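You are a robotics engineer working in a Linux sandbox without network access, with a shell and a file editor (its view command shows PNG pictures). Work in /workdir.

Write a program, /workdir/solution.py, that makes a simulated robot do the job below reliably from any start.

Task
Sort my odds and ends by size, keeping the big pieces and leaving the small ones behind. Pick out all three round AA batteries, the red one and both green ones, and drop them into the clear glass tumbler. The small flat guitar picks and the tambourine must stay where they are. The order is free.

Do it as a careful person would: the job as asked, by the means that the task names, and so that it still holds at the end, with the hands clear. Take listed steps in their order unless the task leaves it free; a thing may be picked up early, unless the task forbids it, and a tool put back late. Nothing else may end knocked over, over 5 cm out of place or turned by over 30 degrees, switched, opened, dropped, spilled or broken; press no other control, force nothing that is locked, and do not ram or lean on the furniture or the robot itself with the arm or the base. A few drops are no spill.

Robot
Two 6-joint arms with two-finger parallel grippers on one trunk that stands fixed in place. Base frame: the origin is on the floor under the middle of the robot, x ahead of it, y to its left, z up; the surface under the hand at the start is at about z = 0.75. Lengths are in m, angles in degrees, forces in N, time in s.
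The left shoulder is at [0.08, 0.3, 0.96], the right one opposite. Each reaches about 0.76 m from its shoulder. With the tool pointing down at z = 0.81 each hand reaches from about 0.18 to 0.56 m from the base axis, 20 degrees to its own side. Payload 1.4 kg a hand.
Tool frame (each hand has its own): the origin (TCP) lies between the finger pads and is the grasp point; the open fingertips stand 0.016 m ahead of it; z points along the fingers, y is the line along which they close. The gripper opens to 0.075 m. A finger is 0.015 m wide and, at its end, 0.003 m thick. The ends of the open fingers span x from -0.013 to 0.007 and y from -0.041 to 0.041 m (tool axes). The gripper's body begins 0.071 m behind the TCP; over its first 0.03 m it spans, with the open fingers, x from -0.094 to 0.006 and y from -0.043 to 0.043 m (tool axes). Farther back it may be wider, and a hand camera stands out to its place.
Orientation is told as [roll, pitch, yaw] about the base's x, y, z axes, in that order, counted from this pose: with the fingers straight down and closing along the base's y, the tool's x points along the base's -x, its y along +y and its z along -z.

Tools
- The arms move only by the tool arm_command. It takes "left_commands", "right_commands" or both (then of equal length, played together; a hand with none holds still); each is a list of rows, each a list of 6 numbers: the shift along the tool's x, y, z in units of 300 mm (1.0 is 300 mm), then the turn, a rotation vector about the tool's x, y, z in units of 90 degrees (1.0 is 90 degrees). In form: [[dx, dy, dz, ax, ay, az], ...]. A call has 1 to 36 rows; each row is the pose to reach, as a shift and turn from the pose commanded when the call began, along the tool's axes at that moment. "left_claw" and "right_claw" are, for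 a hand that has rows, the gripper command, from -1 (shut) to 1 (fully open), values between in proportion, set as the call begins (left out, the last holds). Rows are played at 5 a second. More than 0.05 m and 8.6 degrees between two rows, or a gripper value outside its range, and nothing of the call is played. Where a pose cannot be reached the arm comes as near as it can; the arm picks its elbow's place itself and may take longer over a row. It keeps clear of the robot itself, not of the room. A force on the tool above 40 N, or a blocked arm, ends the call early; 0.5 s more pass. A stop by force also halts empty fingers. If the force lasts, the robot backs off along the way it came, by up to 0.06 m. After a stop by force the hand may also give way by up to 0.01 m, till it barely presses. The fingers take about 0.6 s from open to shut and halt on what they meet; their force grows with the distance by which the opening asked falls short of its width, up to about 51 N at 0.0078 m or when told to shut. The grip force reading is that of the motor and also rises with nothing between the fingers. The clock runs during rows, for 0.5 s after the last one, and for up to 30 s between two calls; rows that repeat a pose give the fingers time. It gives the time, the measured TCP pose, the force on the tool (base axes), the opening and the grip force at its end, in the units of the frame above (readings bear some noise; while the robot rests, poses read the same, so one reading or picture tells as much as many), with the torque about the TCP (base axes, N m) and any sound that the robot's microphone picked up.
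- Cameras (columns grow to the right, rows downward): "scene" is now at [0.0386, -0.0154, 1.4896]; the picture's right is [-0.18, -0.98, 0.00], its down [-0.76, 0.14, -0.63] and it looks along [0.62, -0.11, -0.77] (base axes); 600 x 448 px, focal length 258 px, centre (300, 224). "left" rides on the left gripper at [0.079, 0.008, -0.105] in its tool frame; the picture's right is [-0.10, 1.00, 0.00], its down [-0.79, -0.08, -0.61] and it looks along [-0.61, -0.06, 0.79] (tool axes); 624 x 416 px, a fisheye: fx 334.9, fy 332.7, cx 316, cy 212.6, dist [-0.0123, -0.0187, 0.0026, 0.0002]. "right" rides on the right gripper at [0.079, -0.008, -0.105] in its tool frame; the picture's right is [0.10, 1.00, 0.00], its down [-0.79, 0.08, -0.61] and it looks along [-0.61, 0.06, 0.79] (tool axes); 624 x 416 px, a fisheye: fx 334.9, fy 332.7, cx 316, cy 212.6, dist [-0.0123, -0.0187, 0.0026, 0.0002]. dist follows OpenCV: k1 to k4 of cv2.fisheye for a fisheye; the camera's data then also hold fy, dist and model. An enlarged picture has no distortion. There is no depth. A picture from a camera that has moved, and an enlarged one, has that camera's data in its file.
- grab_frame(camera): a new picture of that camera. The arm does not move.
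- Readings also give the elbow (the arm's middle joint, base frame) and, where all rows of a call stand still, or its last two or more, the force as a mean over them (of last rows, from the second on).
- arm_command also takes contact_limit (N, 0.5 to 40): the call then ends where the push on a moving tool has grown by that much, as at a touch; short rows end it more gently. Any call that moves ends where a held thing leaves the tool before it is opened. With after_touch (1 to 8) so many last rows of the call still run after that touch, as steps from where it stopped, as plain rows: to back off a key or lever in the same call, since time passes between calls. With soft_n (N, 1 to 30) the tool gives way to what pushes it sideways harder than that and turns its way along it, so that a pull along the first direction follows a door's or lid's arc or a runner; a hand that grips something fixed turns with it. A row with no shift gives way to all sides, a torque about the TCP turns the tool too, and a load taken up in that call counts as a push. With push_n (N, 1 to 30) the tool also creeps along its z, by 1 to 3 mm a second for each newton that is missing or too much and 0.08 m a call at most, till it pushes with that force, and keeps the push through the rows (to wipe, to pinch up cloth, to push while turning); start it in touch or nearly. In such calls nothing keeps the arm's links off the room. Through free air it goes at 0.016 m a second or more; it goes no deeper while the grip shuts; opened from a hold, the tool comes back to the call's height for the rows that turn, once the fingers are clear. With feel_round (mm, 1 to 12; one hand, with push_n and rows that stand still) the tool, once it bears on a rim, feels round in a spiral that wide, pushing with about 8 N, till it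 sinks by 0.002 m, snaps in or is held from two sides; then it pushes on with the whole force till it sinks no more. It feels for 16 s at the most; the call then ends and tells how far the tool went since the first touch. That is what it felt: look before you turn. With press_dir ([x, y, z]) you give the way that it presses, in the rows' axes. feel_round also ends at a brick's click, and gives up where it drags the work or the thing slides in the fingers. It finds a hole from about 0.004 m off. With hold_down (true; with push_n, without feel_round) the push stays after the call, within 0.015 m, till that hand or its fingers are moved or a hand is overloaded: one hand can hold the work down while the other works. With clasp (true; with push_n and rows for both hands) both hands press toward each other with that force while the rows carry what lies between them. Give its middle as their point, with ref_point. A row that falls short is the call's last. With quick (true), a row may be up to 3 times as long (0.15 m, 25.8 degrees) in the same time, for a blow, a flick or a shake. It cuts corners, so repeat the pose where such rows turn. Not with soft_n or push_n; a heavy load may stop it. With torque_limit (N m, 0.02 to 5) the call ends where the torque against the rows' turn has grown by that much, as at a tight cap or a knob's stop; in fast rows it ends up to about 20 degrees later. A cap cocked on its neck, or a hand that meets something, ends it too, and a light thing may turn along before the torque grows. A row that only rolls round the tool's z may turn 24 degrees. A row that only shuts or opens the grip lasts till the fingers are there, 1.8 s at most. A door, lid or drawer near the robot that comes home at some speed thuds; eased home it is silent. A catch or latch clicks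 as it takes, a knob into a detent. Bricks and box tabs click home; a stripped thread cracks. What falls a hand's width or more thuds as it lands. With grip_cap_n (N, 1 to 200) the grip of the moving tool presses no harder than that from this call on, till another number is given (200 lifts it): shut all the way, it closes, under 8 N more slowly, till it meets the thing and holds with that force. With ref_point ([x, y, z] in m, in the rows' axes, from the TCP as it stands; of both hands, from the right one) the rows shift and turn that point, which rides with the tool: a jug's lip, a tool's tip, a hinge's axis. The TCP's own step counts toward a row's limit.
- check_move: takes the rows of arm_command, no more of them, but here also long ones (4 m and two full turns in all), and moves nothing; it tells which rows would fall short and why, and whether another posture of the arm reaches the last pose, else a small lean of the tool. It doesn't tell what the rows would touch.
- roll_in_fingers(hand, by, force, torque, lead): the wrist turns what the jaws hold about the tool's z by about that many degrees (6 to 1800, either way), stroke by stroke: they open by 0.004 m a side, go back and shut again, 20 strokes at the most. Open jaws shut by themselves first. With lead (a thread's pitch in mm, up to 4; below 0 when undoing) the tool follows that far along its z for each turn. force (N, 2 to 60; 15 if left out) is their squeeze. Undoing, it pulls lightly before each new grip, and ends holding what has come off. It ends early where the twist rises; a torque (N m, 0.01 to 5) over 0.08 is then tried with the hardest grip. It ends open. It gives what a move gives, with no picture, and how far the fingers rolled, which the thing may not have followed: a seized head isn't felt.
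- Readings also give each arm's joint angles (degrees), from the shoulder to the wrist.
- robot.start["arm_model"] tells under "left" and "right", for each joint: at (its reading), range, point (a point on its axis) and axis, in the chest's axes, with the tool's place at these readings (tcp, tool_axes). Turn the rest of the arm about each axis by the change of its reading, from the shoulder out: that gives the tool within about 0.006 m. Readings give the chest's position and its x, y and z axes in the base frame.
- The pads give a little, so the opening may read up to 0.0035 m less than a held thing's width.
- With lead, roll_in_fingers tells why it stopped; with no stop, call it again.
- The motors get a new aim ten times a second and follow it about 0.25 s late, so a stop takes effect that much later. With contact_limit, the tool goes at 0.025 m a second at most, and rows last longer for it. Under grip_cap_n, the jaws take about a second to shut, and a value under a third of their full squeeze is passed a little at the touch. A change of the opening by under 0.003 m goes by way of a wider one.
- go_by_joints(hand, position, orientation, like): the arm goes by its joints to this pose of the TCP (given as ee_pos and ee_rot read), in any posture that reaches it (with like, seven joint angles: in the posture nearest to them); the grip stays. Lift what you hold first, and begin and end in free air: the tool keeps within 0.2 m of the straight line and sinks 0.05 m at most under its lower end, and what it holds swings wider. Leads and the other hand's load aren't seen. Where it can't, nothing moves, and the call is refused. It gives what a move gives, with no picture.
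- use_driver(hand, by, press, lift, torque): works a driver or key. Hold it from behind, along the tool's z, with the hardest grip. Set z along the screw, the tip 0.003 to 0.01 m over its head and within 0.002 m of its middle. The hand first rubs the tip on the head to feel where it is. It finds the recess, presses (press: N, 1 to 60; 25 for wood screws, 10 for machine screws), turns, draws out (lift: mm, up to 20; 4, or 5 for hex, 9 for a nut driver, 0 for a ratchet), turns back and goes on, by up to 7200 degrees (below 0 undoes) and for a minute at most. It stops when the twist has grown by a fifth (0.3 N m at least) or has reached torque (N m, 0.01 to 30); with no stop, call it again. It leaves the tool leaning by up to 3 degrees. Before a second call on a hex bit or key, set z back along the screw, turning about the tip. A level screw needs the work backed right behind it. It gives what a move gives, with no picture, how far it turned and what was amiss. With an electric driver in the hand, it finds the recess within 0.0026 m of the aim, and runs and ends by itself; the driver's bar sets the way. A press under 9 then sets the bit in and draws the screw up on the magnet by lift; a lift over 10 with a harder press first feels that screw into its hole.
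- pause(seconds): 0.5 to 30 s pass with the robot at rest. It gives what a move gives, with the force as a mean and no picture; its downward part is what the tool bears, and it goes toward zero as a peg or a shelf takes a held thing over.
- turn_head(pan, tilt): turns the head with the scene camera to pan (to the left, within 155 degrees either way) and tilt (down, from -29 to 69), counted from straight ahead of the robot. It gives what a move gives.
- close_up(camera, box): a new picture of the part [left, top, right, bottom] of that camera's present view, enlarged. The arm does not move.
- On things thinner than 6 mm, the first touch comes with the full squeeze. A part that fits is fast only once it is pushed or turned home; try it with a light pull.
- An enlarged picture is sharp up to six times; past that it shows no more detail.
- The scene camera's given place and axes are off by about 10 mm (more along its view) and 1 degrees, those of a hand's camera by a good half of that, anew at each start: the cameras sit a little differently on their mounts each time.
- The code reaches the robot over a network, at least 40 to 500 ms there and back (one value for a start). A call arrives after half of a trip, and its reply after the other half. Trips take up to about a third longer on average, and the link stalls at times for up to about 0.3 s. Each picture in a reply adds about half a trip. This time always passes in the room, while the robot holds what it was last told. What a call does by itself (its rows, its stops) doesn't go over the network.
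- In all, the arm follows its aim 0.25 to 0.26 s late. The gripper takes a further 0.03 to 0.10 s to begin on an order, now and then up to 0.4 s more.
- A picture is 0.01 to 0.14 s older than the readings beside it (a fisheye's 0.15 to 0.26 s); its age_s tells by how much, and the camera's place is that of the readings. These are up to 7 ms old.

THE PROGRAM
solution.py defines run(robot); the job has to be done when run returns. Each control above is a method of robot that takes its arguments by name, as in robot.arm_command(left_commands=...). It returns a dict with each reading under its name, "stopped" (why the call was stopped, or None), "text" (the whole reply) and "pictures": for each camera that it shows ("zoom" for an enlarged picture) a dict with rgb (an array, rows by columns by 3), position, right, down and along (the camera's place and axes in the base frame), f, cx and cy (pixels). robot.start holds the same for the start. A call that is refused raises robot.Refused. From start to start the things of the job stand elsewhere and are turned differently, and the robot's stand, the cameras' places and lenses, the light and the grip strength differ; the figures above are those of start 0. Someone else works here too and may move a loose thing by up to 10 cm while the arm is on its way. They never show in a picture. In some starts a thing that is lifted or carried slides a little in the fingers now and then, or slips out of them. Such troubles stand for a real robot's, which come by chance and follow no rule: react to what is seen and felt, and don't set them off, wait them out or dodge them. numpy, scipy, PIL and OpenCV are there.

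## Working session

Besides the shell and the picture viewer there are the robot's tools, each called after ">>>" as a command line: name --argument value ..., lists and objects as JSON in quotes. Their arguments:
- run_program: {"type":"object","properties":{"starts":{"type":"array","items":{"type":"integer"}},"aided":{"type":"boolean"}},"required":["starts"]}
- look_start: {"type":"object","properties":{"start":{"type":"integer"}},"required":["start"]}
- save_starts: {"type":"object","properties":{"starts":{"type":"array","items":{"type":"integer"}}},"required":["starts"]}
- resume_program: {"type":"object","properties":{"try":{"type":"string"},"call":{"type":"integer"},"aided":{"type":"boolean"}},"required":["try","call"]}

Start 0 reads:
time: 0.0
left_ee_pos: [0.3104, 0.2995, 1.0328]
left_ee_rot: [0.3, -1.3, -0.6]
left_force: [-0.4, -0.1, -0.4]
left_wrist_torque: [0.02, 0.02, 0.0]
left_gripper_width: 0.075
left_grip_force: 0.1
left_joint angles: [0.3, 4.8, 0.0, 87.3, 86.6, 90.3, -0.3]
left_elbow: [0.1024, 0.3014, 1.2245]
right_ee_pos: [0.3083, -0.2444, 1.0321]
right_ee_rot: [0.2, 0.3, -0.1]
right_force: [-0.9, 0.4, -1.4]
right_wrist_torque: [0.03, -0.01, -0.02]
right_gripper_width: 0.0752
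right_grip_force: 0.0
right_joint angles: [10.6, 6.8, 0.0, 85.5, 87.9, 89.7, 10.7]
right_elbow: [0.1107, -0.2893, 1.2232]
chest position: [-0.0001, -0.0, 0.9599]
chest axes: [[1.0, -0.0002, 0.0], [0.0002, 1.0, 0.0], [0.0, 0.0, 1.0]]
head pan, tilt: [-10.3, 50.6]
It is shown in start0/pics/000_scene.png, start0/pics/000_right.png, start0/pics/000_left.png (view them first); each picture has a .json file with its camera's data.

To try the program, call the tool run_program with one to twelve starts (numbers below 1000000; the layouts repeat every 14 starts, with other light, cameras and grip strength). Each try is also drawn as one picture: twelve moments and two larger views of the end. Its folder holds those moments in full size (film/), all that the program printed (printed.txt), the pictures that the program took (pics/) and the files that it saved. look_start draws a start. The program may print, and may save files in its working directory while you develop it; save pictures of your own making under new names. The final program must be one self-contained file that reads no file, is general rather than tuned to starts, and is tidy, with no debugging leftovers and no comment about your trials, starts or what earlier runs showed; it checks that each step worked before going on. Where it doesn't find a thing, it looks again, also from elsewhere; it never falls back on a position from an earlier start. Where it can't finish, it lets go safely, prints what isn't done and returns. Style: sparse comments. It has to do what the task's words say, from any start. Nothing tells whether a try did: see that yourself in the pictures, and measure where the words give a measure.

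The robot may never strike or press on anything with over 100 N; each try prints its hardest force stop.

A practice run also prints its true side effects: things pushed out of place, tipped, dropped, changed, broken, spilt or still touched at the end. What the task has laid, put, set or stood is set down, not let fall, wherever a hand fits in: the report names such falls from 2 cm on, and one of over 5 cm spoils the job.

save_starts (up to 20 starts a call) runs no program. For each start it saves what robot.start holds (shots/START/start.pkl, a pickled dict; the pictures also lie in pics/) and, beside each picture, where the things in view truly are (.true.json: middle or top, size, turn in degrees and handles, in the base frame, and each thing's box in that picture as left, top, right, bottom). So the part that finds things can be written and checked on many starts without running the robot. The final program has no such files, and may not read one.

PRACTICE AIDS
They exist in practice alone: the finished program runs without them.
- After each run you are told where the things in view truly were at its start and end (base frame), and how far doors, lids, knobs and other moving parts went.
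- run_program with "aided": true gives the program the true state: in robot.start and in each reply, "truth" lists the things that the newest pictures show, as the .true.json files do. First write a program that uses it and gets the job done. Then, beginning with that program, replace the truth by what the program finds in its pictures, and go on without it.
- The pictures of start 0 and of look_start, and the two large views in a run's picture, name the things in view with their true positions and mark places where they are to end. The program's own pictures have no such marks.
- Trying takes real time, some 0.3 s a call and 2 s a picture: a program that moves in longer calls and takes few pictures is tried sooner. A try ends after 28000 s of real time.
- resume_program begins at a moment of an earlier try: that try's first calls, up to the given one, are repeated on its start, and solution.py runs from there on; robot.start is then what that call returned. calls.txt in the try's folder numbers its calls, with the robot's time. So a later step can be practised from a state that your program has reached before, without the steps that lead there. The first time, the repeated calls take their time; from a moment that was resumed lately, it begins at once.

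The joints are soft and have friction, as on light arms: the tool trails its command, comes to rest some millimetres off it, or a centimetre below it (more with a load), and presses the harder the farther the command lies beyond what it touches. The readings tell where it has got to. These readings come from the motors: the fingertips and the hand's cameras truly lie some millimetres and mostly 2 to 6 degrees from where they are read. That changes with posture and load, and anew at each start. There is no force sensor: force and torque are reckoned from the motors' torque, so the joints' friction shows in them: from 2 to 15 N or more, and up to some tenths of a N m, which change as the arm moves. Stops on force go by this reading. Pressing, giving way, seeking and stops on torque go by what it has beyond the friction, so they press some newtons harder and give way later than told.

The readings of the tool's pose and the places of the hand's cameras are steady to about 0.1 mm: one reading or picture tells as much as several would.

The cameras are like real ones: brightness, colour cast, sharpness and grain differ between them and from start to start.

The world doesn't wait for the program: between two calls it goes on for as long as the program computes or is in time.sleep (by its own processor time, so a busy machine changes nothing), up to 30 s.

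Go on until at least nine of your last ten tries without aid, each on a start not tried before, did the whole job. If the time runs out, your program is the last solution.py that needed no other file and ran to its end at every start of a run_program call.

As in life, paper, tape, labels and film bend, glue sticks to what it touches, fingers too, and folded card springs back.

```bash
cd /workdir; ls -laR . | head -50; cat start0/pics/*.json; nproc; free -g; python3 -c "import cv2, scipy, numpy; print(cv2.__version__, scipy.__version__, numpy.__version__)"; pip list 2>/dev/null
```

```text
.:
total 16
drwxr-xr-x  4 agent agent 4096 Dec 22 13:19 .
drwxr-xr-x 22 root  root  4096 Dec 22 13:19 ..
drwxr-xr-x  2 agent agent 4096 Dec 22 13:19 pics
drwxr-xr-x  3 agent agent 4096 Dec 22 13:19 start0

./pics:
total 8
drwxr-xr-x 2 agent agent 4096 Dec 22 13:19 .
drwxr-xr-x 4 agent agent 4096 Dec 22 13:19 ..

./start0:
total 12
drwxr-xr-x 3 agent agent 4096 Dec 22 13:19 .
drwxr-xr-x 4 agent agent 4096 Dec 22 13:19 ..
drwxr-xr-x 2 agent agent 4096 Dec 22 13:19 pics

./start0/pics:
total 1040
drwxr-xr-x 2 agent agent   4096 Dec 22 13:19 .
drwxr-xr-x 3 agent agent   4096 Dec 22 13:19 ..
-rw-r--r-- 1 agent agent    276 Jan  1  1970 000_left.json
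-rw-r--r-- 1 agent agent 299663 Jan  1  1970 000_left.png
-rw-r--r-- 1 agent agent    272 Jan  1  1970 000_right.json
-rw-r--r-- 1 agent agent 315069 Jan  1  1970 000_right.png
-rw-r--r-- 1 agent agent    198 Jan  1  1970 000_scene.json
-rw-r--r-- 1 agent agent 425065 Jan  1  1970 000_scene.png
{"position": [0.2283, 0.3071, 1.1345], "right": [0.1093, 0.9939, 0.0081], "down": [0.7715, -0.0899, 0.6299], "along": [0.6268, -0.0626, -0.7767], "f": 334.9, "cx": 316.0, "cy": 212.6, "fy": 332.7, "dist": [-0.0123, -0.0187, 0.0026, 0.0002], "model": "fisheye", "age_s": 0.185}{"position": [0.2293, -0.2531, 1.1379], "right": [-0.094, 0.9956, 0.0056], "down": [0.79, 0.0711, 0.609], "along": [0.6059, 0.0616, -0.7932], "f": 334.9, "cx": 316.0, "cy": 212.6, "fy": 332.7, "dist": [-0.0123, -0.0187, 0.0026, 0.0002], "model": "fisheye", "age_s": 0.239}{"position": [0.0386, -0.0154, 1.4896], "right": [-0.179, -0.9838, 0.0], "down": [-0.7607, 0.1384, -0.6342], "along": [0.624, -0.1135, -0.7732], "f": 258.3, "cx": 300.0, "cy": 224.0, "age_s": 0.103}2
               total        used        free      shared  buff/cache   available
Mem:               3           0           3           0           0           3
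Swap:              0           0           0
4.12.0 1.16.1 2.3.5
```

View /workdir/start0/pics/000_scene.png

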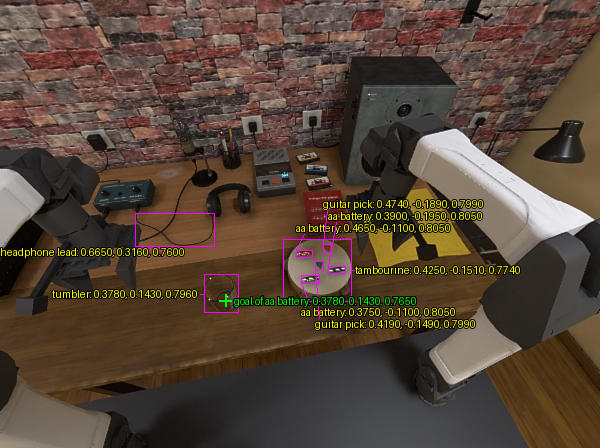

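View /workdir/start0/pics/000_right.png

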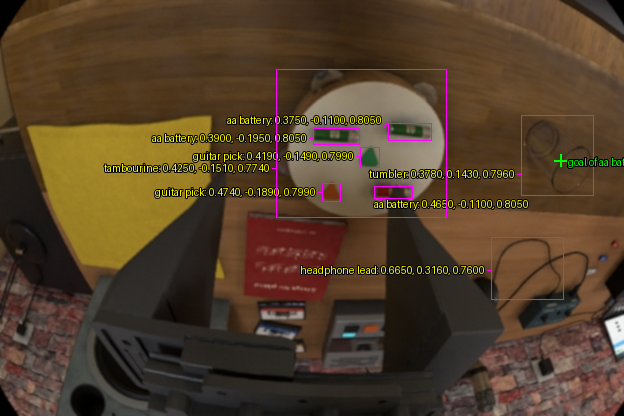

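View /workdir/start0/pics/000_left.png

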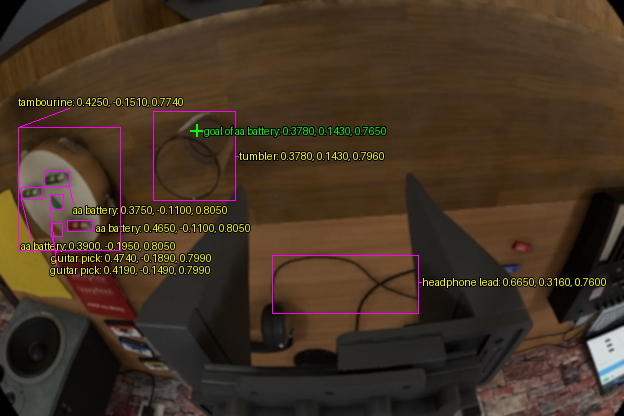

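>>> save_starts --starts '[0,1,2,3,4,5,6,7,8,9,10,11,12,13,14,15,16,17,18,19]'

```text
shots/0: start.pkl, pics/000_scene.true.json, pics/000_right.true.json, pics/000_left.true.json
shots/1: start.pkl, pics/000_scene.true.json, pics/000_right.true.json, pics/000_left.true.json
shots/2: start.pkl, pics/000_scene.true.json, pics/000_right.true.json, pics/000_left.true.json
shots/3: start.pkl, pics/000_scene.true.json, pics/000_right.true.json, pics/000_left.true.json
shots/4: start.pkl, pics/000_scene.true.json, pics/000_right.true.json, pics/000_left.true.json
shots/5: start.pkl, pics/000_scene.true.json, pics/000_right.true.json, pics/000_left.true.json
shots/6: start.pkl, pics/000_scene.true.json, pics/000_right.true.json, pics/000_left.true.json
shots/7: start.pkl, pics/000_scene.true.json, pics/000_right.true.json, pics/000_left.true.json
shots/8: start.pkl, pics/000_scene.true.json, pics/000_right.true.json, pics/000_left.true.json
shots/9: start.pkl, pics/000_scene.true.json, pics/000_right.true.json, pics/000_left.true.json
shots/10: start.pkl, pics/000_scene.true.json, pics/000_right.true.json, pics/000_left.true.json
shots/11: start.pkl, pics/000_scene.true.json, pics/000_right.true.json, pics/000_left.true.json
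shots/12: start.pkl, pics/000_scene.true.json, pics/000_right.true.json, pics/000_left.true.json
shots/13: start.pkl, pics/000_scene.true.json, pics/000_right.true.json, pics/000_left.true.json
shots/14: start.pkl, pics/000_scene.true.json, pics/000_right.true.json, pics/000_left.true.json
shots/15: start.pkl, pics/000_scene.true.json, pics/000_right.true.json, pics/000_left.true.json
shots/16: start.pkl, pics/000_scene.true.json, pics/000_right.true.json, pics/000_left.true.json
shots/17: start.pkl, pics/000_scene.true.json, pics/000_right.true.json, pics/000_left.true.json
shots/18: start.pkl, pics/000_scene.true.json, pics/000_right.true.json, pics/000_left.true.json
shots/19: start.pkl, pics/000_scene.true.json, pics/000_right.true.json, pics/000_left.true.json
```

```bash
cd /workdir; ls shots/0/pics; cat shots/0/pics/000_scene.true.json; echo; python3 -c "
import pickle
s=pickle.load(open('shots/0/start.pkl','rb'))
for k,v in s.items():
    if k=='pictures':
        for c,p in v.items(): print(c,{a:(b if a!='rgb' else b.shape) for a,b in p.items()})
    else: print(k,repr(v))
"
python3 -c "
import json,pickle
for i in range(20):
    s=pickle.load(open(f'shots/{i}/start.pkl','rb'))
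    print(i,s['left_ee_pos'],s['right_ee_pos'],[v for k,v in s.items() if 'head' in k], s['pictures']['scene']['f'])
    t=json.load(open(f'shots/{i}/pics/000_scene.true.json'))
    for o in (t if isinstance(t,list) else t['things']): print('   ',o)
"
```

```text
000_left.json
000_left.png
000_left.true.json
000_right.json
000_right.png
000_right.true.json
000_scene.json
000_scene.png
000_scene.true.json
{"time_s": 0.0, "things": [{"name": "aa battery", "centre": [0.465, -0.11, 0.805], "size": [0.05, 0.014, 0.015], "yaw": -90.0, "tilt": 0, "foot_top_z": [0.798, 0.813], "box": [296, 250, 312, 257]}, {"name": "tumbler", "centre": [0.378, 0.143, 0.796], "size": [0.08, 0.078, 0.092], "yaw": 18.0, "tilt": 0, "foot_top_z": [0.75, 0.842], "box": [204, 274, 238, 312]}, {"name": "aa battery", "centre": [0.375, -0.11, 0.805], "size": [0.05, 0.014, 0.015], "yaw": -90.0, "tilt": 0, "foot_top_z": [0.798, 0.813], "box": [301, 275, 319, 283]}, {"name": "aa battery", "centre": [0.39, -0.195, 0.805], "size": [0.05, 0.014, 0.015], "yaw": -90.0, "tilt": 0, "foot_top_z": [0.798, 0.813], "box": [328, 266, 345, 273]}, {"name": "guitar pick", "centre": [0.474, -0.189, 0.799], "size": [0.024, 0.029, 0.001], "yaw": -90.0, "tilt": 0, "foot_top_z": [0.798, 0.799], "box": [323, 244, 331, 252]}, {"name": "guitar pick", "centre": [0.419, -0.149, 0.799], "size": [0.024, 0.029, 0.001], "yaw": -90.0, "tilt": 0, "foot_top_z": [0.798, 0.799], "box": [315, 261, 323, 269]}, {"name": "tambourine", "centre": [0.425, -0.151, 0.774], "size": [0.206, 0.205, 0.048], "yaw": -90.0, "tilt": 0, "foot_top_z": [0.75, 0.798], "box": [283, 239, 351, 301]}, {"name": "headphone lead", "centre": [0.665, 0.316, 0.76], "corners": [[0.776, 0.465, 0.77], [0.744, 0.461, 0.766], [0.615, 0.208, 0.752], [0.696, 0.182, 0.79]], "top_z":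 0.79, "box": [135, 213, 214, 246]}]}
stopped None
text 'time: 0.0\nleft_ee_pos: [0.3104, 0.2995, 1.0328]\nleft_ee_rot: [0.3, -1.3, -0.6]\nleft_force: [-0.4, -0.1, -0.4]\nleft_wrist_torque: [0.02, 0.02, 0.0]\nleft_gripper_width: 0.075\nleft_grip_force: 0.1\nleft_joint angles: [0.3, 4.8, 0.0, 87.3, 86.6, 90.3, -0.3]\nleft_elbow: [0.1024, 0.3014, 1.2245]\nright_ee_pos: [0.3083, -0.2444, 1.0321]\nright_ee_rot: [0.2, 0.3, -0.1]\nright_force: [-0.9, 0.4, -1.4]\nright_wrist_torque: [0.03, -0.01, -0.02]\nright_gripper_width: 0.0752\nright_grip_force: 0.0\nright_joint angles: [10.6, 6.8, 0.0, 85.5, 87.9, 89.7, 10.7]\nright_elbow: [0.1107, -0.2893, 1.2232]\nchest position: [-0.0001, -0.0, 0.9599]\nchest axes: [[1.0, -0.0002, 0.0], [0.0002, 1.0, 0.0], [0.0, 0.0, 1.0]]\nhead pan, tilt: [-10.3, 50.6]'
time 0.0
left_ee_pos [0.3104, 0.2995, 1.0328]
left_ee_rot [0.3, -1.3, -0.6]
left_force [-0.4, -0.1, -0.4]
left_wrist_torque [0.02, 0.02, 0.0]
left_gripper_width 0.075
left_grip_force 0.1
left_joint angles [0.3, 4.8, 0.0, 87.3, 86.6, 90.3, -0.3]
left_elbow [0.1024, 0.3014, 1.2245]
right_ee_pos [0.3083, -0.2444, 1.0321]
right_ee_rot [0.2, 0.3, -0.1]
right_force [-0.9, 0.4, -1.4]
right_wrist_torque [0.03, -0.01, -0.02]
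right_gripper_width 0.0752
right_grip_force 0.0
right_joint angles [10.6, 6.8, 0.0, 85.5, 87.9, 89.7, 10.7]
right_elbow [0.1107, -0.2893, 1.2232]
chest position [-0.0001, -0.0, 0.9599]
chest axes [[1.0, -0.0002, 0.0], [0.0002, 1.0, 0.0], [0.0, 0.0, 1.0]]
head pan, tilt [-10.3, 50.6]
scene {'position': array([ 0.0386, -0.0154,  1.4896]), 'right': array([-0.179 , -0.9838,  0.    ]), 'down': array([-0.7607,  0.1384, -0.6342]), 'along': array([ 0.624 , -0.1135, -0.7732]), 'f': 258.3, 'cx': 300.0, 'cy': 224.0, 'age_s': 0.103, 'rgb': (448, 600, 3)}
right {'position': array([ 0.2293, -0.2531,  1.1379]), 'right': array([-0.094 ,  0.9956,  0.0056]), 'down': array([0.79  , 0.0711, 0.609 ]), 'along': array([ 0.6059,  0.0616, -0.7932]), 'f': 334.9, 'cx': 316.0, 'cy': 212.6, 'fy': 332.7, 'dist': array([-0.0123, -0.0187,  0.0026,  0.0002]), 'model': 'fisheye', 'age_s': 0.239, 'rgb': (416, 624, 3)}
left {'position': array([0.2283, 0.3071, 1.1345]), 'right': array([0.1093, 0.9939, 0.0081]), 'down': array([ 0.7715, -0.0899,  0.6299]), 'along': array([ 0.6268, -0.0626, -0.7767]), 'f': 334.9, 'cx': 316.0, 'cy': 212.6, 'fy': 332.7, 'dist': array([-0.0123, -0.0187,  0.0026,  0.0002]), 'model': 'fisheye', 'age_s': 0.185, 'rgb': (416, 624, 3)}
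arm_model {'left': {'at': [0.34, 4.76, 0.0, 87.35, 86.59, 90.28, -0.25], 'range': [[-148.0, 173.0], [-88.0, 118.0], [0.0, 0.0], [2.0, 175.0], [-88.0, 88.0], [2.0, 178.0], [-118.0, 118.0]], 'point': [[0.06, 0.3, -0.0409], [0.08, 0.2999, 0.0], [0.08, 0.2999, 0.0], [0.1019, 0.2997, 0.2631], [0.3489, 0.2983, 0.3141], [0.3901, 0.2981, 0.241], [0.3514, 0.2985, 0.2048]], 'axis': [[0.0, 0.0, -1.0], [0.0059, 1.0, 0.0], [0.0, 0.0, 0.0], [0.0059, 1.0, 0.0], [0.0059, 1.0, 0.0], [0.9997, -0.0059, 0.0228], [-0.0228, -0.0047, 0.9997]], 'slides': [False, False, False, False, False, False, False], 'tcp': [0.3104, 0.2995, 0.0728], 'tool_axes': [[-0.9997, 0.0103, -0.0228], [0.0102, 0.9999, 0.0049], [0.0228, 0.0047, -0.9997]]}, 'right': {'at': [10.61, 6.82, 0.0, 85.46, 87.94, 89.71, 10.7], 'range': [[-148.0, 173.0], [-88.0, 118.0], [0.0, 0.0], [2.0, 175.0], [-88.0, 88.0], [2.0, 178.0], [-118.0, 118.0]], 'point': [[0.06, -0.3, -0.0409], [0.0797, -0.2963, 0.0], [0.0797, -0.2963, 0.0], [0.1105, -0.2905, 0.2621], [0.3535, -0.245, 0.3123], [0.392, -0.2378, 0.2382], [0.353, -0.2449, 0.203]], 'axis': [[0.0, 0.0, 1.0], [-0.1841, 0.9829, 0.0], [0.0, 0.0, 0.0], [-0.1841, 0.9829, 0.0], [-0.1841, 0.9829, 0.0], [-0.9829, -0.1841, 0.004], [-0.0048, 0.0043, -1.0]], 'slides': [False, False, False, False, False, False, False], 'tcp': [0.3084, -0.2443, 0.0722], 'tool_axes': [[-1.0, 0.0017, 0.0048], [0.0017, 1.0, 0.0043], [-0.0048, 0.0043, -1.0]]}}
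0 [0.3104, 0.2995, 1.0328] [0.3083, -0.2444, 1.0321] [[-10.3, 50.6]] 258.3
    {'name': 'aa battery', 'centre': [0.465, -0.11, 0.805], 'size': [0.05, 0.014, 0.015], 'yaw': -90.0, 'tilt': 0, 'foot_top_z': [0.798, 0.813], 'box': [296, 250, 312, 257]}
    {'name': 'tumbler', 'centre': [0.378, 0.143, 0.796], 'size': [0.08, 0.078, 0.092], 'yaw': 18.0, 'tilt': 0, 'foot_top_z': [0.75, 0.842], 'box': [204, 274, 238, 312]}
    {'name': 'aa battery', 'centre': [0.375, -0.11, 0.805], 'size': [0.05, 0.014, 0.015], 'yaw': -90.0, 'tilt': 0, 'foot_top_z': [0.798, 0.813], 'box': [301, 275, 319, 283]}
    {'name': 'aa battery', 'centre': [0.39, -0.195, 0.805], 'size': [0.05, 0.014, 0.015], 'yaw': -90.0, 'tilt': 0, 'foot_top_z': [0.798, 0.813], 'box': [328, 266, 345, 273]}
    {'name': 'guitar pick', 'centre': [0.474, -0.189, 0.799], 'size': [0.024, 0.029, 0.001], 'yaw': -90.0, 'tilt': 0, 'foot_top_z': [0.798, 0.799], 'box': [323, 244, 331, 252]}
    {'name': 'guitar pick', 'centre': [0.419, -0.149, 0.799], 'size': [0.024, 0.029, 0.001], 'yaw': -90.0, 'tilt': 0, 'foot_top_z': [0.798, 0.799], 'box': [315, 261, 323, 269]}
    {'name': 'tambourine', 'centre': [0.425, -0.151, 0.774], 'size': [0.206, 0.205, 0.048], 'yaw': -90.0, 'tilt': 0, 'foot_top_z': [0.75, 0.798], 'box': [283, 239, 351, 301]}
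    {'name': 'headphone lead', 'centre': [0.665, 0.316, 0.76], 'corners': [[0.776, 0.465, 0.77], [0.744, 0.461, 0.766], [0.615, 0.208, 0.752], [0.696, 0.182, 0.79]], 'top_z': 0.79, 'box': [135, 213, 214, 246]}
1 [0.3064, 0.3, 1.0336] [0.2467, -0.1237, 1.0359] [[-7.0, 54.4]] 279.6
    {'name': 'aa battery', 'centre': [0.465, -0.06, 0.805], 'size': [0.05, 0.014, 0.015], 'yaw': -90.0, 'tilt': 0, 'foot_top_z': [0.798, 0.813], 'box': [283, 236, 301, 243]}
    {'name': 'tumbler', 'centre': [0.398, 0.195, 0.796], 'size': [0.08, 0.078, 0.092], 'yaw': 163.0, 'tilt': 0, 'foot_top_z': [0.75, 0.842], 'box': [176, 252, 216, 294]}
    {'name': 'aa battery', 'centre': [0.375, -0.06, 0.805], 'size': [0.05, 0.014, 0.015], 'yaw': -90.0, 'tilt': 0, 'foot_top_z': [0.798, 0.813], 'box': [286, 264, 306, 272]}
    {'name': 'aa battery', 'centre': [0.39, -0.145, 0.805], 'size': [0.05, 0.014, 0.015], 'yaw': -90.0, 'tilt': 0, 'foot_top_z': [0.798, 0.813], 'box': [325, 255, 337, 262]}
    {'name': 'guitar pick', 'centre': [0.474, -0.139, 0.799], 'size': [0.024, 0.029, 0.001], 'yaw': -90.0, 'tilt': 0, 'foot_top_z': [0.798, 0.799]}
    {'name': 'guitar pick', 'centre': [0.419, -0.099, 0.799], 'size': [0.024, 0.029, 0.001], 'yaw': -90.0, 'tilt': 0, 'foot_top_z': [0.798, 0.799], 'box': [303, 249, 310, 258]}
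    {'name': 'tambourine', 'centre': [0.425, -0.101, 0.774], 'size': [0.206, 0.205, 0.048], 'yaw': -90.0, 'tilt': 0, 'foot_top_z': [0.75, 0.798], 'box': [268, 224, 344, 293]}
2 [0.3058, 0.3001, 1.0318] [0.2874, -0.1726, 1.0322] [[-17.8, 67.4]] 250.8
    {'name': 'aa battery', 'centre': [0.465, -0.06, 0.805], 'size': [0.05, 0.014, 0.015], 'yaw': -90.0, 'tilt': 0, 'foot_top_z': [0.798, 0.813], 'box': [264, 172, 280, 180]}
    {'name': 'tumbler', 'centre': [0.413, 0.095, 0.796], 'size': [0.08, 0.078, 0.092], 'yaw': -100.0, 'tilt': 0, 'foot_top_z': [0.75, 0.842], 'box': [210, 187, 243, 222]}
    {'name': 'aa battery', 'centre': [0.375, -0.06, 0.805], 'size': [0.05, 0.014, 0.015], 'yaw': -90.0, 'tilt': 0, 'foot_top_z': [0.798, 0.813], 'box': [272, 195, 289, 204]}
    {'name': 'aa battery', 'centre': [0.39, -0.145, 0.805], 'size': [0.05, 0.014, 0.015], 'yaw': -90.0, 'tilt': 0, 'foot_top_z': [0.798, 0.813], 'box': [297, 183, 313, 192]}
    {'name': 'guitar pick', 'centre': [0.474, -0.139, 0.799], 'size': [0.024, 0.029, 0.001], 'yaw': -90.0, 'tilt': 0, 'foot_top_z': [0.798, 0.799], 'box': [290, 164, 298, 171]}
    {'name': 'guitar pick', 'centre': [0.419, -0.099, 0.799], 'size': [0.024, 0.029, 0.001], 'yaw': -90.0, 'tilt': 0, 'foot_top_z': [0.798, 0.799], 'box': [283, 181, 291, 189]}
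    {'name': 'tambourine', 'centre': [0.425, -0.101, 0.774], 'size': [0.206, 0.205, 0.048], 'yaw': -90.0, 'tilt': 0, 'foot_top_z': [0.75, 0.798], 'box': [253, 160, 320, 221]}
3 [0.3024, 0.3004, 1.0334] [0.2838, -0.1774, 1.0327] [[-11.2, 56.8]] 244.9
    {'name': 'aa battery', 'centre': [0.465, -0.06, 0.805], 'size': [0.05, 0.014, 0.015], 'yaw': -90.0, 'tilt': 0, 'foot_top_z': [0.798, 0.813], 'box': [274, 224, 289, 231]}
    {'name': 'tumbler', 'centre': [0.407, 0.094, 0.796], 'size': [0.08, 0.078, 0.092], 'yaw': -170.0, 'tilt': 0, 'foot_top_z': [0.75, 0.842], 'box': [218, 235, 249, 270]}
    {'name': 'aa battery', 'centre': [0.375, -0.06, 0.805], 'size': [0.05, 0.014, 0.015], 'yaw': -90.0, 'tilt': 0, 'foot_top_z': [0.798, 0.813], 'box': [278, 248, 295, 256]}
    {'name': 'aa battery', 'centre': [0.39, -0.145, 0.805], 'size': [0.05, 0.014, 0.015], 'yaw': -90.0, 'tilt': 0, 'foot_top_z': [0.798, 0.813], 'box': [304, 239, 321, 246]}
    {'name': 'guitar pick', 'centre': [0.474, -0.139, 0.799], 'size': [0.024, 0.029, 0.001], 'yaw': -90.0, 'tilt': 0, 'foot_top_z': [0.798, 0.799], 'box': [300, 219, 308, 226]}
    {'name': 'guitar pick', 'centre': [0.419, -0.099, 0.799], 'size': [0.024, 0.029, 0.001], 'yaw': -90.0, 'tilt': 0, 'foot_top_z': [0.798, 0.799], 'box': [292, 235, 300, 242]}
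    {'name': 'tambourine', 'centre': [0.425, -0.101, 0.774], 'size': [0.206, 0.205, 0.048], 'yaw': -90.0, 'tilt': 0, 'foot_top_z': [0.75, 0.798], 'box': [262, 213, 327, 273]}
4 [0.3057, 0.3022, 1.0324] [0.2462, -0.1158, 1.0333] [[-0.2, 52.2]] 237.6
    {'name': 'aa battery', 'centre': [0.465, -0.06, 0.805], 'size': [0.05, 0.014, 0.015], 'yaw': -90.0, 'tilt': 0, 'foot_top_z': [0.798, 0.813], 'box': [312, 244, 327, 248]}
    {'name': 'tumbler', 'centre': [0.383, 0.181, 0.796], 'size': [0.08, 0.078, 0.092], 'yaw': -56.0, 'tilt': 0, 'foot_top_z': [0.75, 0.842], 'box': [229, 253, 258, 287]}
    {'name': 'aa battery', 'centre': [0.375, -0.06, 0.805], 'size': [0.05, 0.014, 0.015], 'yaw': -90.0, 'tilt': 0, 'foot_top_z': [0.798, 0.813], 'box': [313, 268, 330, 273]}
    {'name': 'aa battery', 'centre': [0.39, -0.145, 0.805], 'size': [0.05, 0.014, 0.015], 'yaw': -90.0, 'tilt': 0, 'foot_top_z': [0.798, 0.813], 'box': [344, 264, 357, 269]}
    {'name': 'guitar pick', 'centre': [0.474, -0.139, 0.799], 'size': [0.024, 0.029, 0.001], 'yaw': -90.0, 'tilt': 0, 'foot_top_z': [0.798, 0.799]}
    {'name': 'guitar pick', 'centre': [0.419, -0.099, 0.799], 'size': [0.024, 0.029, 0.001], 'yaw': -90.0, 'tilt': 0, 'foot_top_z': [0.798, 0.799]}
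    {'name': 'tambourine', 'centre': [0.425, -0.1, 0.774], 'size': [0.206, 0.205, 0.048], 'yaw': -90.0, 'tilt': 0, 'foot_top_z': [0.75, 0.798], 'box': [299, 234, 363, 294]}
5 [0.3062, 0.2998, 1.0311] [0.283, -0.1788, 1.0331] [[2.4, 65.2]] 299.7
    {'name': 'aa battery', 'centre': [0.465, -0.11, 0.805], 'size': [0.05, 0.014, 0.015], 'yaw': -90.0, 'tilt': 0, 'foot_top_z': [0.798, 0.813], 'box': [337, 183, 357, 189]}
    {'name': 'tumbler', 'centre': [0.437, 0.104, 0.796], 'size': [0.08, 0.078, 0.092], 'yaw': 47.0, 'tilt': 0, 'foot_top_z': [0.75, 0.842], 'box': [249, 172, 281, 213]}
    {'name': 'aa battery', 'centre': [0.375, -0.11, 0.805], 'size': [0.05, 0.014, 0.015], 'yaw': -90.0, 'tilt': 0, 'foot_top_z': [0.798, 0.813], 'box': [338, 213, 358, 219]}
    {'name': 'aa battery', 'centre': [0.39, -0.195, 0.805], 'size': [0.05, 0.014, 0.015], 'yaw': -90.0, 'tilt': 0, 'foot_top_z': [0.798, 0.813], 'box': [371, 208, 392, 215]}
    {'name': 'guitar pick', 'centre': [0.474, -0.189, 0.799], 'size': [0.024, 0.029, 0.001], 'yaw': -90.0, 'tilt': 0, 'foot_top_z': [0.798, 0.799], 'box': [371, 181, 380, 190]}
    {'name': 'guitar pick', 'centre': [0.419, -0.149, 0.799], 'size': [0.024, 0.029, 0.001], 'yaw': -90.0, 'tilt': 0, 'foot_top_z': [0.798, 0.799], 'box': [357, 198, 366, 207]}
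    {'name': 'tambourine', 'centre': [0.425, -0.151, 0.774], 'size': [0.206, 0.205, 0.048], 'yaw': -90.0, 'tilt': 0, 'foot_top_z': [0.75, 0.798], 'box': [320, 171, 401, 243]}
    {'name': 'headphone lead', 'centre': [0.665, 0.316, 0.76], 'corners': [[0.776, 0.465, 0.77], [0.744, 0.461, 0.766], [0.615, 0.208, 0.752], [0.696, 0.182, 0.79]], 'top_z': 0.79, 'box': [164, 106, 249, 154]}
6 [0.2449, 0.1189, 1.033] [0.3974, -0.3027, 0.8845] [[16.8, 66.1]] 284.3
    {'name': 'aa battery', 'centre': [0.465, -0.01, 0.805], 'size': [0.05, 0.014, 0.015], 'yaw': -90.0, 'tilt': 0, 'foot_top_z': [0.798, 0.813], 'box': [348, 181, 367, 190]}
    {'name': 'tumbler', 'centre': [0.414, 0.184, 0.796], 'size': [0.08, 0.078, 0.092], 'yaw': -150.0, 'tilt': 0, 'foot_top_z': [0.75, 0.842], 'box': [271, 186, 298, 205]}
    {'name': 'aa battery', 'centre': [0.375, -0.01, 0.805], 'size': [0.05, 0.014, 0.015], 'yaw': -90.0, 'tilt': 0, 'foot_top_z': [0.798, 0.813], 'box': [341, 209, 361, 219]}
    {'name': 'aa battery', 'centre': [0.39, -0.095, 0.805], 'size': [0.05, 0.014, 0.015], 'yaw': -90.0, 'tilt': 0, 'foot_top_z': [0.798, 0.813], 'box': [374, 212, 394, 222]}
    {'name': 'guitar pick', 'centre': [0.474, -0.089, 0.799], 'size': [0.024, 0.029, 0.001], 'yaw': -90.0, 'tilt': 0, 'foot_top_z': [0.798, 0.799], 'box': [382, 186, 391, 195]}
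    {'name': 'guitar pick', 'centre': [0.419, -0.049, 0.799], 'size': [0.024, 0.029, 0.001], 'yaw': -90.0, 'tilt': 0, 'foot_top_z': [0.798, 0.799], 'box': [364, 199, 373, 209]}
    {'name': 'microfibre cloth', 'centre': [0.561, -0.416, 0.753], 'corners': [[0.716, -0.578, 0.753], [0.718, -0.255, 0.755], [0.395, -0.246, 0.753], [0.393, -0.57, 0.754]], 'top_z': 0.756, 'own_corners': [[0.395, -0.246, 0.753], [0.393, -0.57, 0.754], [0.716, -0.578, 0.753], [0.718, -0.255, 0.755]], 'lies_open': 1.0, 'box': [435, 145, 564, 270]}
< truncated lines 95-145 >
... [0.465, -0.06, 0.805], 'size': [0.05, 0.014, 0.015], 'yaw': -90.0, 'tilt': 0, 'foot_top_z': [0.798, 0.813], 'box': [394, 171, 416, 182]}
    {'name': 'tumbler', 'centre': [0.395, 0.24, 0.796], 'size': [0.08, 0.078, 0.092], 'yaw': 149.0, 'tilt': 0, 'foot_top_z': [0.75, 0.842], 'box': [264, 139, 297, 184]}
    {'name': 'aa battery', 'centre': [0.375, -0.06, 0.805], 'size': [0.05, 0.014, 0.015], 'yaw': -90.0, 'tilt': 0, 'foot_top_z': [0.798, 0.813], 'box': [384, 201, 406, 214]}
    {'name': 'aa battery', 'centre': [0.39, -0.145, 0.805], 'size': [0.05, 0.014, 0.015], 'yaw': -90.0, 'tilt': 0, 'foot_top_z': [0.798, 0.813], 'box': [421, 208, 444, 220]}
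    {'name': 'guitar pick', 'centre': [0.474, -0.139, 0.799], 'size': [0.024, 0.029, 0.001], 'yaw': -90.0, 'tilt': 0, 'foot_top_z': [0.798, 0.799], 'box': [432, 179, 442, 190]}
    {'name': 'guitar pick', 'centre': [0.419, -0.099, 0.799], 'size': [0.024, 0.029, 0.001], 'yaw': -90.0, 'tilt': 0, 'foot_top_z': [0.798, 0.799], 'box': [410, 192, 420, 204]}
    {'name': 'tambourine', 'centre': [0.425, -0.1, 0.774], 'size': [0.206, 0.205, 0.048], 'yaw': -90.0, 'tilt': 0, 'foot_top_z': [0.75, 0.798], 'box': [370, 164, 460, 246]}
    {'name': 'microfibre cloth', 'centre': [0.561, -0.466, 0.753], 'corners': [[0.716, -0.628, 0.753], [0.718, -0.305, 0.755], [0.395, -0.296, 0.753], [0.393, -0.62, 0.754]], 'top_z': 0.756, 'own_corners': [[0.395, -0.296, 0.753], [0.393, -0.62, 0.754], [0.716, -0.628, 0.753], [0.718, -0.305, 0.755]], 'lies_open': 1.0, 'box': [486, 140, 600, 279]}
    {'name': 'headphone lead', 'centre': [0.665, 0.367, 0.76], 'corners': [[0.776, 0.515, 0.77], [0.744, 0.511, 0.766], [0.615, 0.259, 0.752], [0.696, 0.232, 0.79]], 'top_z': 0.79, 'box': [290, 83, 325, 111]}
    {'name': 'song book', 'centre': [0.665, -0.185, 0.757], 'size': [0.155, 0.21, 0.014], 'yaw': -95.0, 'tilt': 0, 'foot_top_z': [0.75, 0.764], 'box': [422, 104, 501, 183]}
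    {'name': 'headphones', 'centre': [0.78, 0.17, 0.783], 'size': [0.166, 0.177, 0.086], 'yaw': -90.0, 'tilt': 12, 'foot_top_z': [0.723, 0.844], 'box': [321, 51, 383, 99]}
    {'name': 'microphone lead', 'centre': [0.772, 0.442, 0.762], 'corners': [[0.95, 0.296, 0.814], [0.766, 0.625, 0.772], [0.652, 0.534, 0.753], [0.95, 0.296, 0.825]], 'top_z': 0.836, 'box': [212, 8, 336, 82]}
12 [0.247, 0.1134, 1.0332] [0.2442, -0.1201, 1.0332] [[19.1, 66.0]] 254.5
    {'name': 'aa battery', 'centre': [0.515, -0.06, 0.805], 'size': [0.05, 0.014, 0.015], 'yaw': -90.0, 'tilt': 0, 'foot_top_z': [0.798, 0.813], 'box': [366, 177, 383, 186]}
    {'name': 'tumbler', 'centre': [0.452, 0.152, 0.796], 'size': [0.08, 0.078, 0.092], 'yaw': 64.0, 'tilt': 0, 'foot_top_z': [0.75, 0.842], 'box': [292, 168, 317, 197]}
    {'name': 'aa battery', 'centre': [0.425, -0.06, 0.805], 'size': [0.05, 0.014, 0.015], 'yaw': -90.0, 'tilt': 0, 'foot_top_z': [0.798, 0.813], 'box': [360, 201, 377, 210]}
    {'name': 'aa battery', 'centre': [0.44, -0.145, 0.805], 'size': [0.05, 0.014, 0.015], 'yaw': -90.0, 'tilt': 0, 'foot_top_z': [0.798, 0.813]}
    {'name': 'guitar pick', 'centre': [0.524, -0.139, 0.799], 'size': [0.024, 0.029, 0.001], 'yaw': -90.0, 'tilt': 0, 'foot_top_z': [0.798, 0.799]}
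    {'name': 'guitar pick', 'centre': [0.469, -0.099, 0.799], 'size': [0.024, 0.029, 0.001], 'yaw': -90.0, 'tilt': 0, 'foot_top_z': [0.798, 0.799], 'box': [380, 194, 387, 202]}
    {'name': 'tambourine', 'centre': [0.475, -0.1, 0.774], 'size': [0.206, 0.205, 0.048], 'yaw': -90.0, 'tilt': 0, 'foot_top_z': [0.75, 0.798], 'box': [349, 172, 409, 235]}
13 [0.3068, 0.3003, 1.0326] [0.2483, -0.1161, 1.0331] [[-13.1, 53.9]] 292.1
    {'name': 'aa battery', 'centre': [0.415, -0.06, 0.805], 'size': [0.05, 0.014, 0.015], 'yaw': -90.0, 'tilt': 0, 'foot_top_z': [0.798, 0.813], 'box': [266, 256, 279, 264]}
    {'name': 'tumbler', 'centre': [0.393, 0.167, 0.796], 'size': [0.08, 0.078, 0.092], 'yaw': -149.0, 'tilt': 0, 'foot_top_z': [0.75, 0.842], 'box': [165, 265, 207, 308]}
    {'name': 'aa battery', 'centre': [0.325, -0.06, 0.805], 'size': [0.05, 0.014, 0.015], 'yaw': -90.0, 'tilt': 0, 'foot_top_z': [0.798, 0.813], 'box': [273, 286, 294, 296]}
    {'name': 'aa battery', 'centre': [0.34, -0.145, 0.805], 'size': [0.05, 0.014, 0.015], 'yaw': -90.0, 'tilt': 0, 'foot_top_z': [0.798, 0.813], 'box': [305, 273, 325, 283]}
    {'name': 'guitar pick', 'centre': [0.424, -0.139, 0.799], 'size': [0.024, 0.029, 0.001], 'yaw': -90.0, 'tilt': 0, 'foot_top_z': [0.798, 0.799]}
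    {'name': 'guitar pick', 'centre': [0.369, -0.099, 0.799], 'size': [0.024, 0.029, 0.001], 'yaw': -90.0, 'tilt': 0, 'foot_top_z': [0.798, 0.799]}
    {'name': 'tambourine', 'centre': [0.375, -0.1, 0.774], 'size': [0.206, 0.205, 0.048], 'yaw': -90.0, 'tilt': 0, 'foot_top_z': [0.75, 0.798], 'box': [252, 240, 333, 318]}
    {'name': 'headphone lead', 'centre': [0.615, 0.366, 0.76], 'corners': [[0.726, 0.515, 0.77], [0.694, 0.511, 0.766], [0.565, 0.259, 0.752], [0.646, 0.232, 0.79]], 'top_z': 0.79, 'box': [70, 215, 167, 255]}
14 [0.3096, 0.3025, 1.0323] [0.2871, -0.166, 1.0314] [[20.5, 54.3]] 231.0
    {'name': 'aa battery', 'centre': [0.465, -0.11, 0.805], 'size': [0.05, 0.014, 0.015], 'yaw': -90.0, 'tilt': 0, 'foot_top_z': [0.798, 0.813], 'box': [380, 251, 397, 259]}
    {'name': 'tumbler', 'centre': [0.378, 0.143, 0.796], 'size': [0.08, 0.078, 0.092], 'yaw': 18.0, 'tilt': 0, 'foot_top_z': [0.75, 0.842], 'box': [295, 237, 320, 270]}
    {'name': 'aa battery', 'centre': [0.375, -0.11, 0.805], 'size': [0.05, 0.014, 0.015], 'yaw': -90.0, 'tilt': 0, 'foot_top_z': [0.798, 0.813], 'box': [375, 275, 393, 284]}
    {'name': 'aa battery', 'centre': [0.39, -0.195, 0.805], 'size': [0.05, 0.014, 0.015], 'yaw': -90.0, 'tilt': 0, 'foot_top_z': [0.798, 0.813], 'box': [404, 279, 422, 289]}
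    {'name': 'guitar pick', 'centre': [0.474, -0.189, 0.799], 'size': [0.024, 0.029, 0.001], 'yaw': -90.0, 'tilt': 0, 'foot_top_z': [0.798, 0.799], 'box': [409, 257, 416, 265]}
    {'name': 'guitar pick', 'centre': [0.419, -0.149, 0.799], 'size': [0.024, 0.029, 0.001], 'yaw': -90.0, 'tilt': 0, 'foot_top_z': [0.798, 0.799], 'box': [394, 267, 402, 276]}
    {'name': 'tambourine', 'centre': [0.425, -0.151, 0.774], 'size': [0.206, 0.205, 0.048], 'yaw': -90.0, 'tilt': 0, 'foot_top_z': [0.75, 0.798], 'box': [364, 245, 432, 310]}
    {'name': 'headphone lead', 'centre': [0.665, 0.316, 0.76], 'corners': [[0.776, 0.465, 0.77], [0.744, 0.461, 0.766], [0.615, 0.208, 0.752], [0.696, 0.182, 0.79]], 'top_z': 0.79, 'box': [268, 165, 324, 208]}
15 [0.3985, 0.2978, 0.8859] [0.3986, -0.3024, 0.8846] [[-14.0, 68.8]] 255.5
    {'name': 'aa battery', 'centre': [0.465, -0.06, 0.805], 'size': [0.05, 0.014, 0.015], 'yaw': -90.0, 'tilt': 0, 'foot_top_z': [0.798, 0.813], 'box': [270, 163, 287, 171]}
    {'name': 'tumbler', 'centre': [0.398, 0.195, 0.796], 'size': [0.08, 0.078, 0.092], 'yaw': 163.0, 'tilt': 0, 'foot_top_z': [0.75, 0.842], 'box': [176, 187, 214, 224]}
    {'name': 'aa battery', 'centre': [0.375, -0.06, 0.805], 'size': [0.05, 0.014, 0.015], 'yaw': -90.0, 'tilt': 0, 'foot_top_z': [0.798, 0.813], 'box': [276, 189, 294, 197]}
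    {'name': 'aa battery', 'centre': [0.39, -0.145, 0.805], 'size': [0.05, 0.014, 0.015], 'yaw': -90.0, 'tilt': 0, 'foot_top_z': [0.798, 0.813], 'box': [303, 178, 321, 186]}
    {'name': 'guitar pick', 'centre': [0.474, -0.139, 0.799], 'size': [0.024, 0.029, 0.001], 'yaw': -90.0, 'tilt': 0, 'foot_top_z': [0.798, 0.799], 'box': [298, 157, 306, 165]}
    {'name': 'guitar pick', 'centre': [0.419, -0.099, 0.799], 'size': [0.024, 0.029, 0.001], 'yaw': -90.0, 'tilt': 0, 'foot_top_z': [0.798, 0.799], 'box': [290, 174, 298, 183]}
    {'name': 'tambourine', 'centre': [0.425, -0.1, 0.774], 'size': [0.206, 0.205, 0.048], 'yaw': -90.0, 'tilt': 0, 'foot_top_z': [0.75, 0.798], 'box': [258, 152, 327, 215]}
    {'name': 'microfibre cloth', 'centre': [0.561, -0.466, 0.753], 'corners': [[0.716, -0.628, 0.753], [0.718, -0.305, 0.755], [0.395, -0.296, 0.753], [0.393, -0.62, 0.754]], 'top_z': 0.756, 'own_corners': [[0.395, -0.296, 0.753], [0.393, -0.62, 0.754], [0.716, -0.628, 0.753], [0.718, -0.305, 0.755]], 'lies_open': 1.0, 'box': [330, 90, 432, 180]}
    {'name': 'headphone lead', 'centre': [0.665, 0.367, 0.76], 'corners': [[0.776, 0.515, 0.77], [0.744, 0.511, 0.766], [0.615, 0.259, 0.752], [0.696, 0.232, 0.79]], 'top_z': 0.79, 'box': [145, 132, 182, 168]}
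    {'name': 'song book', 'centre': [0.665, -0.185, 0.757], 'size': [0.155, 0.21, 0.014], 'yaw': -95.0, 'tilt': 0, 'foot_top_z': [0.75, 0.764], 'box': [276, 96, 329, 150]}
    {'name': 'headphones', 'centre': [0.78, 0.17, 0.783], 'size': [0.166, 0.177, 0.086], 'yaw': -90.0, 'tilt': 12, 'foot_top_z': [0.723, 0.844], 'box': [167, 94, 220, 135]}
    {'name': 'microphone lead', 'centre': [0.772, 0.442, 0.762], 'corners': [[0.95, 0.296, 0.814], [0.766, 0.625, 0.772], [0.652, 0.534, 0.753], [0.95, 0.296, 0.825]], 'top_z': 0.836, 'box': [57, 71, 153, 169]}
16 [0.3059, 0.2998, 1.0323] [0.279, -0.1821, 1.0328] [[-11.5, 60.6]] 256.2
    {'name': 'aa battery', 'centre': [0.465, -0.06, 0.805], 'size': [0.05, 0.014, 0.015], 'yaw': -90.0, 'tilt': 0, 'foot_top_z': [0.798, 0.813], 'box': [282, 201, 298, 208]}
    {'name': 'tumbler', 'centre': [0.413, 0.095, 0.796], 'size': [0.08, 0.078, 0.092], 'yaw': -100.0, 'tilt': 0, 'foot_top_z': [0.75, 0.842], 'box': [227, 210, 257, 246]}
    {'name': 'aa battery', 'centre': [0.375, -0.06, 0.805], 'size': [0.05, 0.014, 0.015], 'yaw': -90.0, 'tilt': 0, 'foot_top_z': [0.798, 0.813], 'box': [287, 225, 304, 233]}
    {'name': 'aa battery', 'centre': [0.39, -0.145, 0.805], 'size': [0.05, 0.014, 0.015], 'yaw': -90.0, 'tilt': 0, 'foot_top_z': [0.798, 0.813], 'box': [313, 216, 330, 223]}
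    {'name': 'guitar pick', 'centre': [0.474, -0.139, 0.799], 'size': [0.024, 0.029, 0.001], 'yaw': -90.0, 'tilt': 0, 'foot_top_z': [0.798, 0.799], 'box': [309, 196, 317, 203]}
    {'name': 'guitar pick', 'centre': [0.419, -0.099, 0.799], 'size': [0.024, 0.029, 0.001], 'yaw': -90.0, 'tilt': 0, 'foot_top_z': [0.798, 0.799], 'box': [300, 212, 308, 219]}
    {'name': 'tambourine', 'centre': [0.425, -0.101, 0.774], 'size': [0.206, 0.205, 0.048], 'yaw': -90.0, 'tilt': 0, 'foot_top_z': [0.75, 0.798], 'box': [270, 190, 336, 250]}
17 [0.3998, 0.2994, 0.8965] [0.2952, -0.1631, 1.0346] [[-20.5, 55.6]] 224.2
    {'name': 'aa battery', 'centre': [0.465, -0.06, 0.805], 'size': [0.05, 0.014, 0.015], 'yaw': -90.0, 'tilt': 0, 'foot_top_z': [0.798, 0.813], 'box': [257, 230, 271, 238]}
    {'name': 'tumbler', 'centre': [0.407, 0.094, 0.796], 'size': [0.08, 0.078, 0.092], 'yaw': -170.0, 'tilt': 0, 'foot_top_z': [0.75, 0.842], 'box': [207, 246, 238, 278]}
    {'name': 'aa battery', 'centre': [0.375, -0.06, 0.805], 'size': [0.05, 0.014, 0.015], 'yaw': -90.0, 'tilt': 0, 'foot_top_z': [0.798, 0.813], 'box': [263, 251, 279, 260]}
    {'name': 'aa battery', 'centre': [0.39, -0.145, 0.805], 'size': [0.05, 0.014, 0.015], 'yaw': -90.0, 'tilt': 0, 'foot_top_z': [0.798, 0.813], 'box': [286, 240, 301, 248]}
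    {'name': 'guitar pick', 'centre': [0.474, -0.139, 0.799], 'size': [0.024, 0.029, 0.001], 'yaw': -90.0, 'tilt': 0, 'foot_top_z': [0.798, 0.799], 'box': [280, 223, 287, 230]}
    {'name': 'guitar pick', 'centre': [0.419, -0.099, 0.799], 'size': [0.024, 0.029, 0.001], 'yaw': -90.0, 'tilt': 0, 'foot_top_z': [0.798, 0.799], 'box': [274, 238, 281, 246]}
    {'name': 'tambourine', 'centre': [0.425, -0.101, 0.774], 'size': [0.206, 0.205, 0.048], 'yaw': -90.0, 'tilt': 0, 'foot_top_z': [0.75, 0.798], 'box': [247, 219, 307, 275]}
    {'name': 'headphone lead', 'centre': [0.665, 0.366, 0.76], 'corners': [[0.776, 0.515, 0.77], [0.744, 0.511, 0.766], [0.615, 0.258, 0.752], [0.696, 0.232, 0.79]], 'top_z': 0.79, 'box': [152, 211, 180, 244]}
    {'name': 'headphones', 'centre': [0.78, 0.17, 0.783], 'size': [0.166, 0.177, 0.086], 'yaw': -90.0, 'tilt': 12, 'foot_top_z': [0.723, 0.844], 'box': [168, 179, 213, 213]}
    {'name': 'microphone lead', 'centre': [0.772, 0.442, 0.762], 'corners': [[0.95, 0.296, 0.814], [0.766, 0.625, 0.772], [0.652, 0.534, 0.753], [0.95, 0.296, 0.825]], 'top_z': 0.836, 'box': [69, 165, 156, 251]}
18 [0.3056, 0.3007, 1.0323] [0.2458, -0.1194, 1.0331] [[5.2, 62.7]] 226.9
    {'name': 'aa battery', 'centre': [0.465, -0.06, 0.805], 'size': [0.05, 0.014, 0.015], 'yaw': -90.0, 'tilt': 0, 'foot_top_z': [0.798, 0.813], 'box': [323, 197, 338, 202]}
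    {'name': 'tumbler', 'centre': [0.383, 0.181, 0.796], 'size': [0.08, 0.078, 0.092], 'yaw': -56.0, 'tilt': 0, 'foot_top_z': [0.75, 0.842], 'box': [243, 199, 270, 231]}
    {'name': 'aa battery', 'centre': [0.375, -0.06, 0.805], 'size': [0.05, 0.014, 0.015], 'yaw': -90.0, 'tilt': 0, 'foot_top_z': [0.798, 0.813], 'box': [322, 220, 338, 225]}
    {'name': 'aa battery', 'centre': [0.39, -0.145, 0.805], 'size': [0.05, 0.014, 0.015], 'yaw': -90.0, 'tilt': 0, 'foot_top_z': [0.798, 0.813]}
    {'name': 'guitar pick', 'centre': [0.474, -0.139, 0.799], 'size': [0.024, 0.029, 0.001], 'yaw': -90.0, 'tilt': 0, 'foot_top_z': [0.798, 0.799]}
    {'name': 'guitar pick', 'centre': [0.419, -0.099, 0.799], 'size': [0.024, 0.029, 0.001], 'yaw': -90.0, 'tilt': 0, 'foot_top_z': [0.798, 0.799], 'box': [338, 209, 345, 217]}
    {'name': 'tambourine', 'centre': [0.425, -0.1, 0.774], 'size': [0.206, 0.205, 0.048], 'yaw': -90.0, 'tilt': 0, 'foot_top_z': [0.75, 0.798], 'box': [309, 189, 371, 245]}
19 [0.3063, 0.2983, 1.0301] [0.3207, -0.2347, 1.0313] [[-20.3, 62.1]] 280.9
    {'name': 'aa battery', 'centre': [0.465, -0.11, 0.805], 'size': [0.05, 0.014, 0.015], 'yaw': -90.0, 'tilt': 0, 'foot_top_z': [0.798, 0.813], 'box': [269, 194, 287, 204]}
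    {'name': 'tumbler', 'centre': [0.437, 0.104, 0.796], 'size': [0.08, 0.078, 0.092], 'yaw': 47.0, 'tilt': 0, 'foot_top_z': [0.75, 0.842], 'box': [185, 211, 224, 250]}
    {'name': 'aa battery', 'centre': [0.375, -0.11, 0.805], 'size': [0.05, 0.014, 0.015], 'yaw': -90.0, 'tilt': 0, 'foot_top_z': [0.798, 0.813], 'box': [279, 220, 298, 230]}
    {'name': 'aa battery', 'centre': [0.39, -0.195, 0.805], 'size': [0.05, 0.014, 0.015], 'yaw': -90.0, 'tilt': 0, 'foot_top_z': [0.798, 0.813], 'box': [307, 206, 325, 216]}
    {'name': 'guitar pick', 'centre': [0.474, -0.189, 0.799], 'size': [0.024, 0.029, 0.001], 'yaw': -90.0, 'tilt': 0, 'foot_top_z': [0.798, 0.799], 'box': [298, 186, 307, 194]}
    {'name': 'guitar pick', 'centre': [0.419, -0.149, 0.799], 'size': [0.024, 0.029, 0.001], 'yaw': -90.0, 'tilt': 0, 'foot_top_z': [0.798, 0.799], 'box': [291, 205, 300, 213]}
    {'name': 'tambourine', 'centre': [0.425, -0.151, 0.774], 'size': [0.206, 0.205, 0.048], 'yaw': -90.0, 'tilt': 0, 'foot_top_z': [0.75, 0.798], 'box': [257, 181, 332, 249]}
    {'name': 'song book', 'centre': [0.665, -0.235, 0.757], 'size': [0.155, 0.21, 0.014], 'yaw': -95.0, 'tilt': 0, 'foot_top_z': [0.75, 0.764], 'box': [267, 122, 326, 179]}
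    {'name': 'headphone lead', 'centre': [0.665, 0.316, 0.76], 'corners': [[0.776, 0.465, 0.77], [0.744, 0.461, 0.766], [0.615, 0.208, 0.752], [0.696, 0.182, 0.79]], 'top_z': 0.79, 'box': [73, 170, 171, 211]}
```

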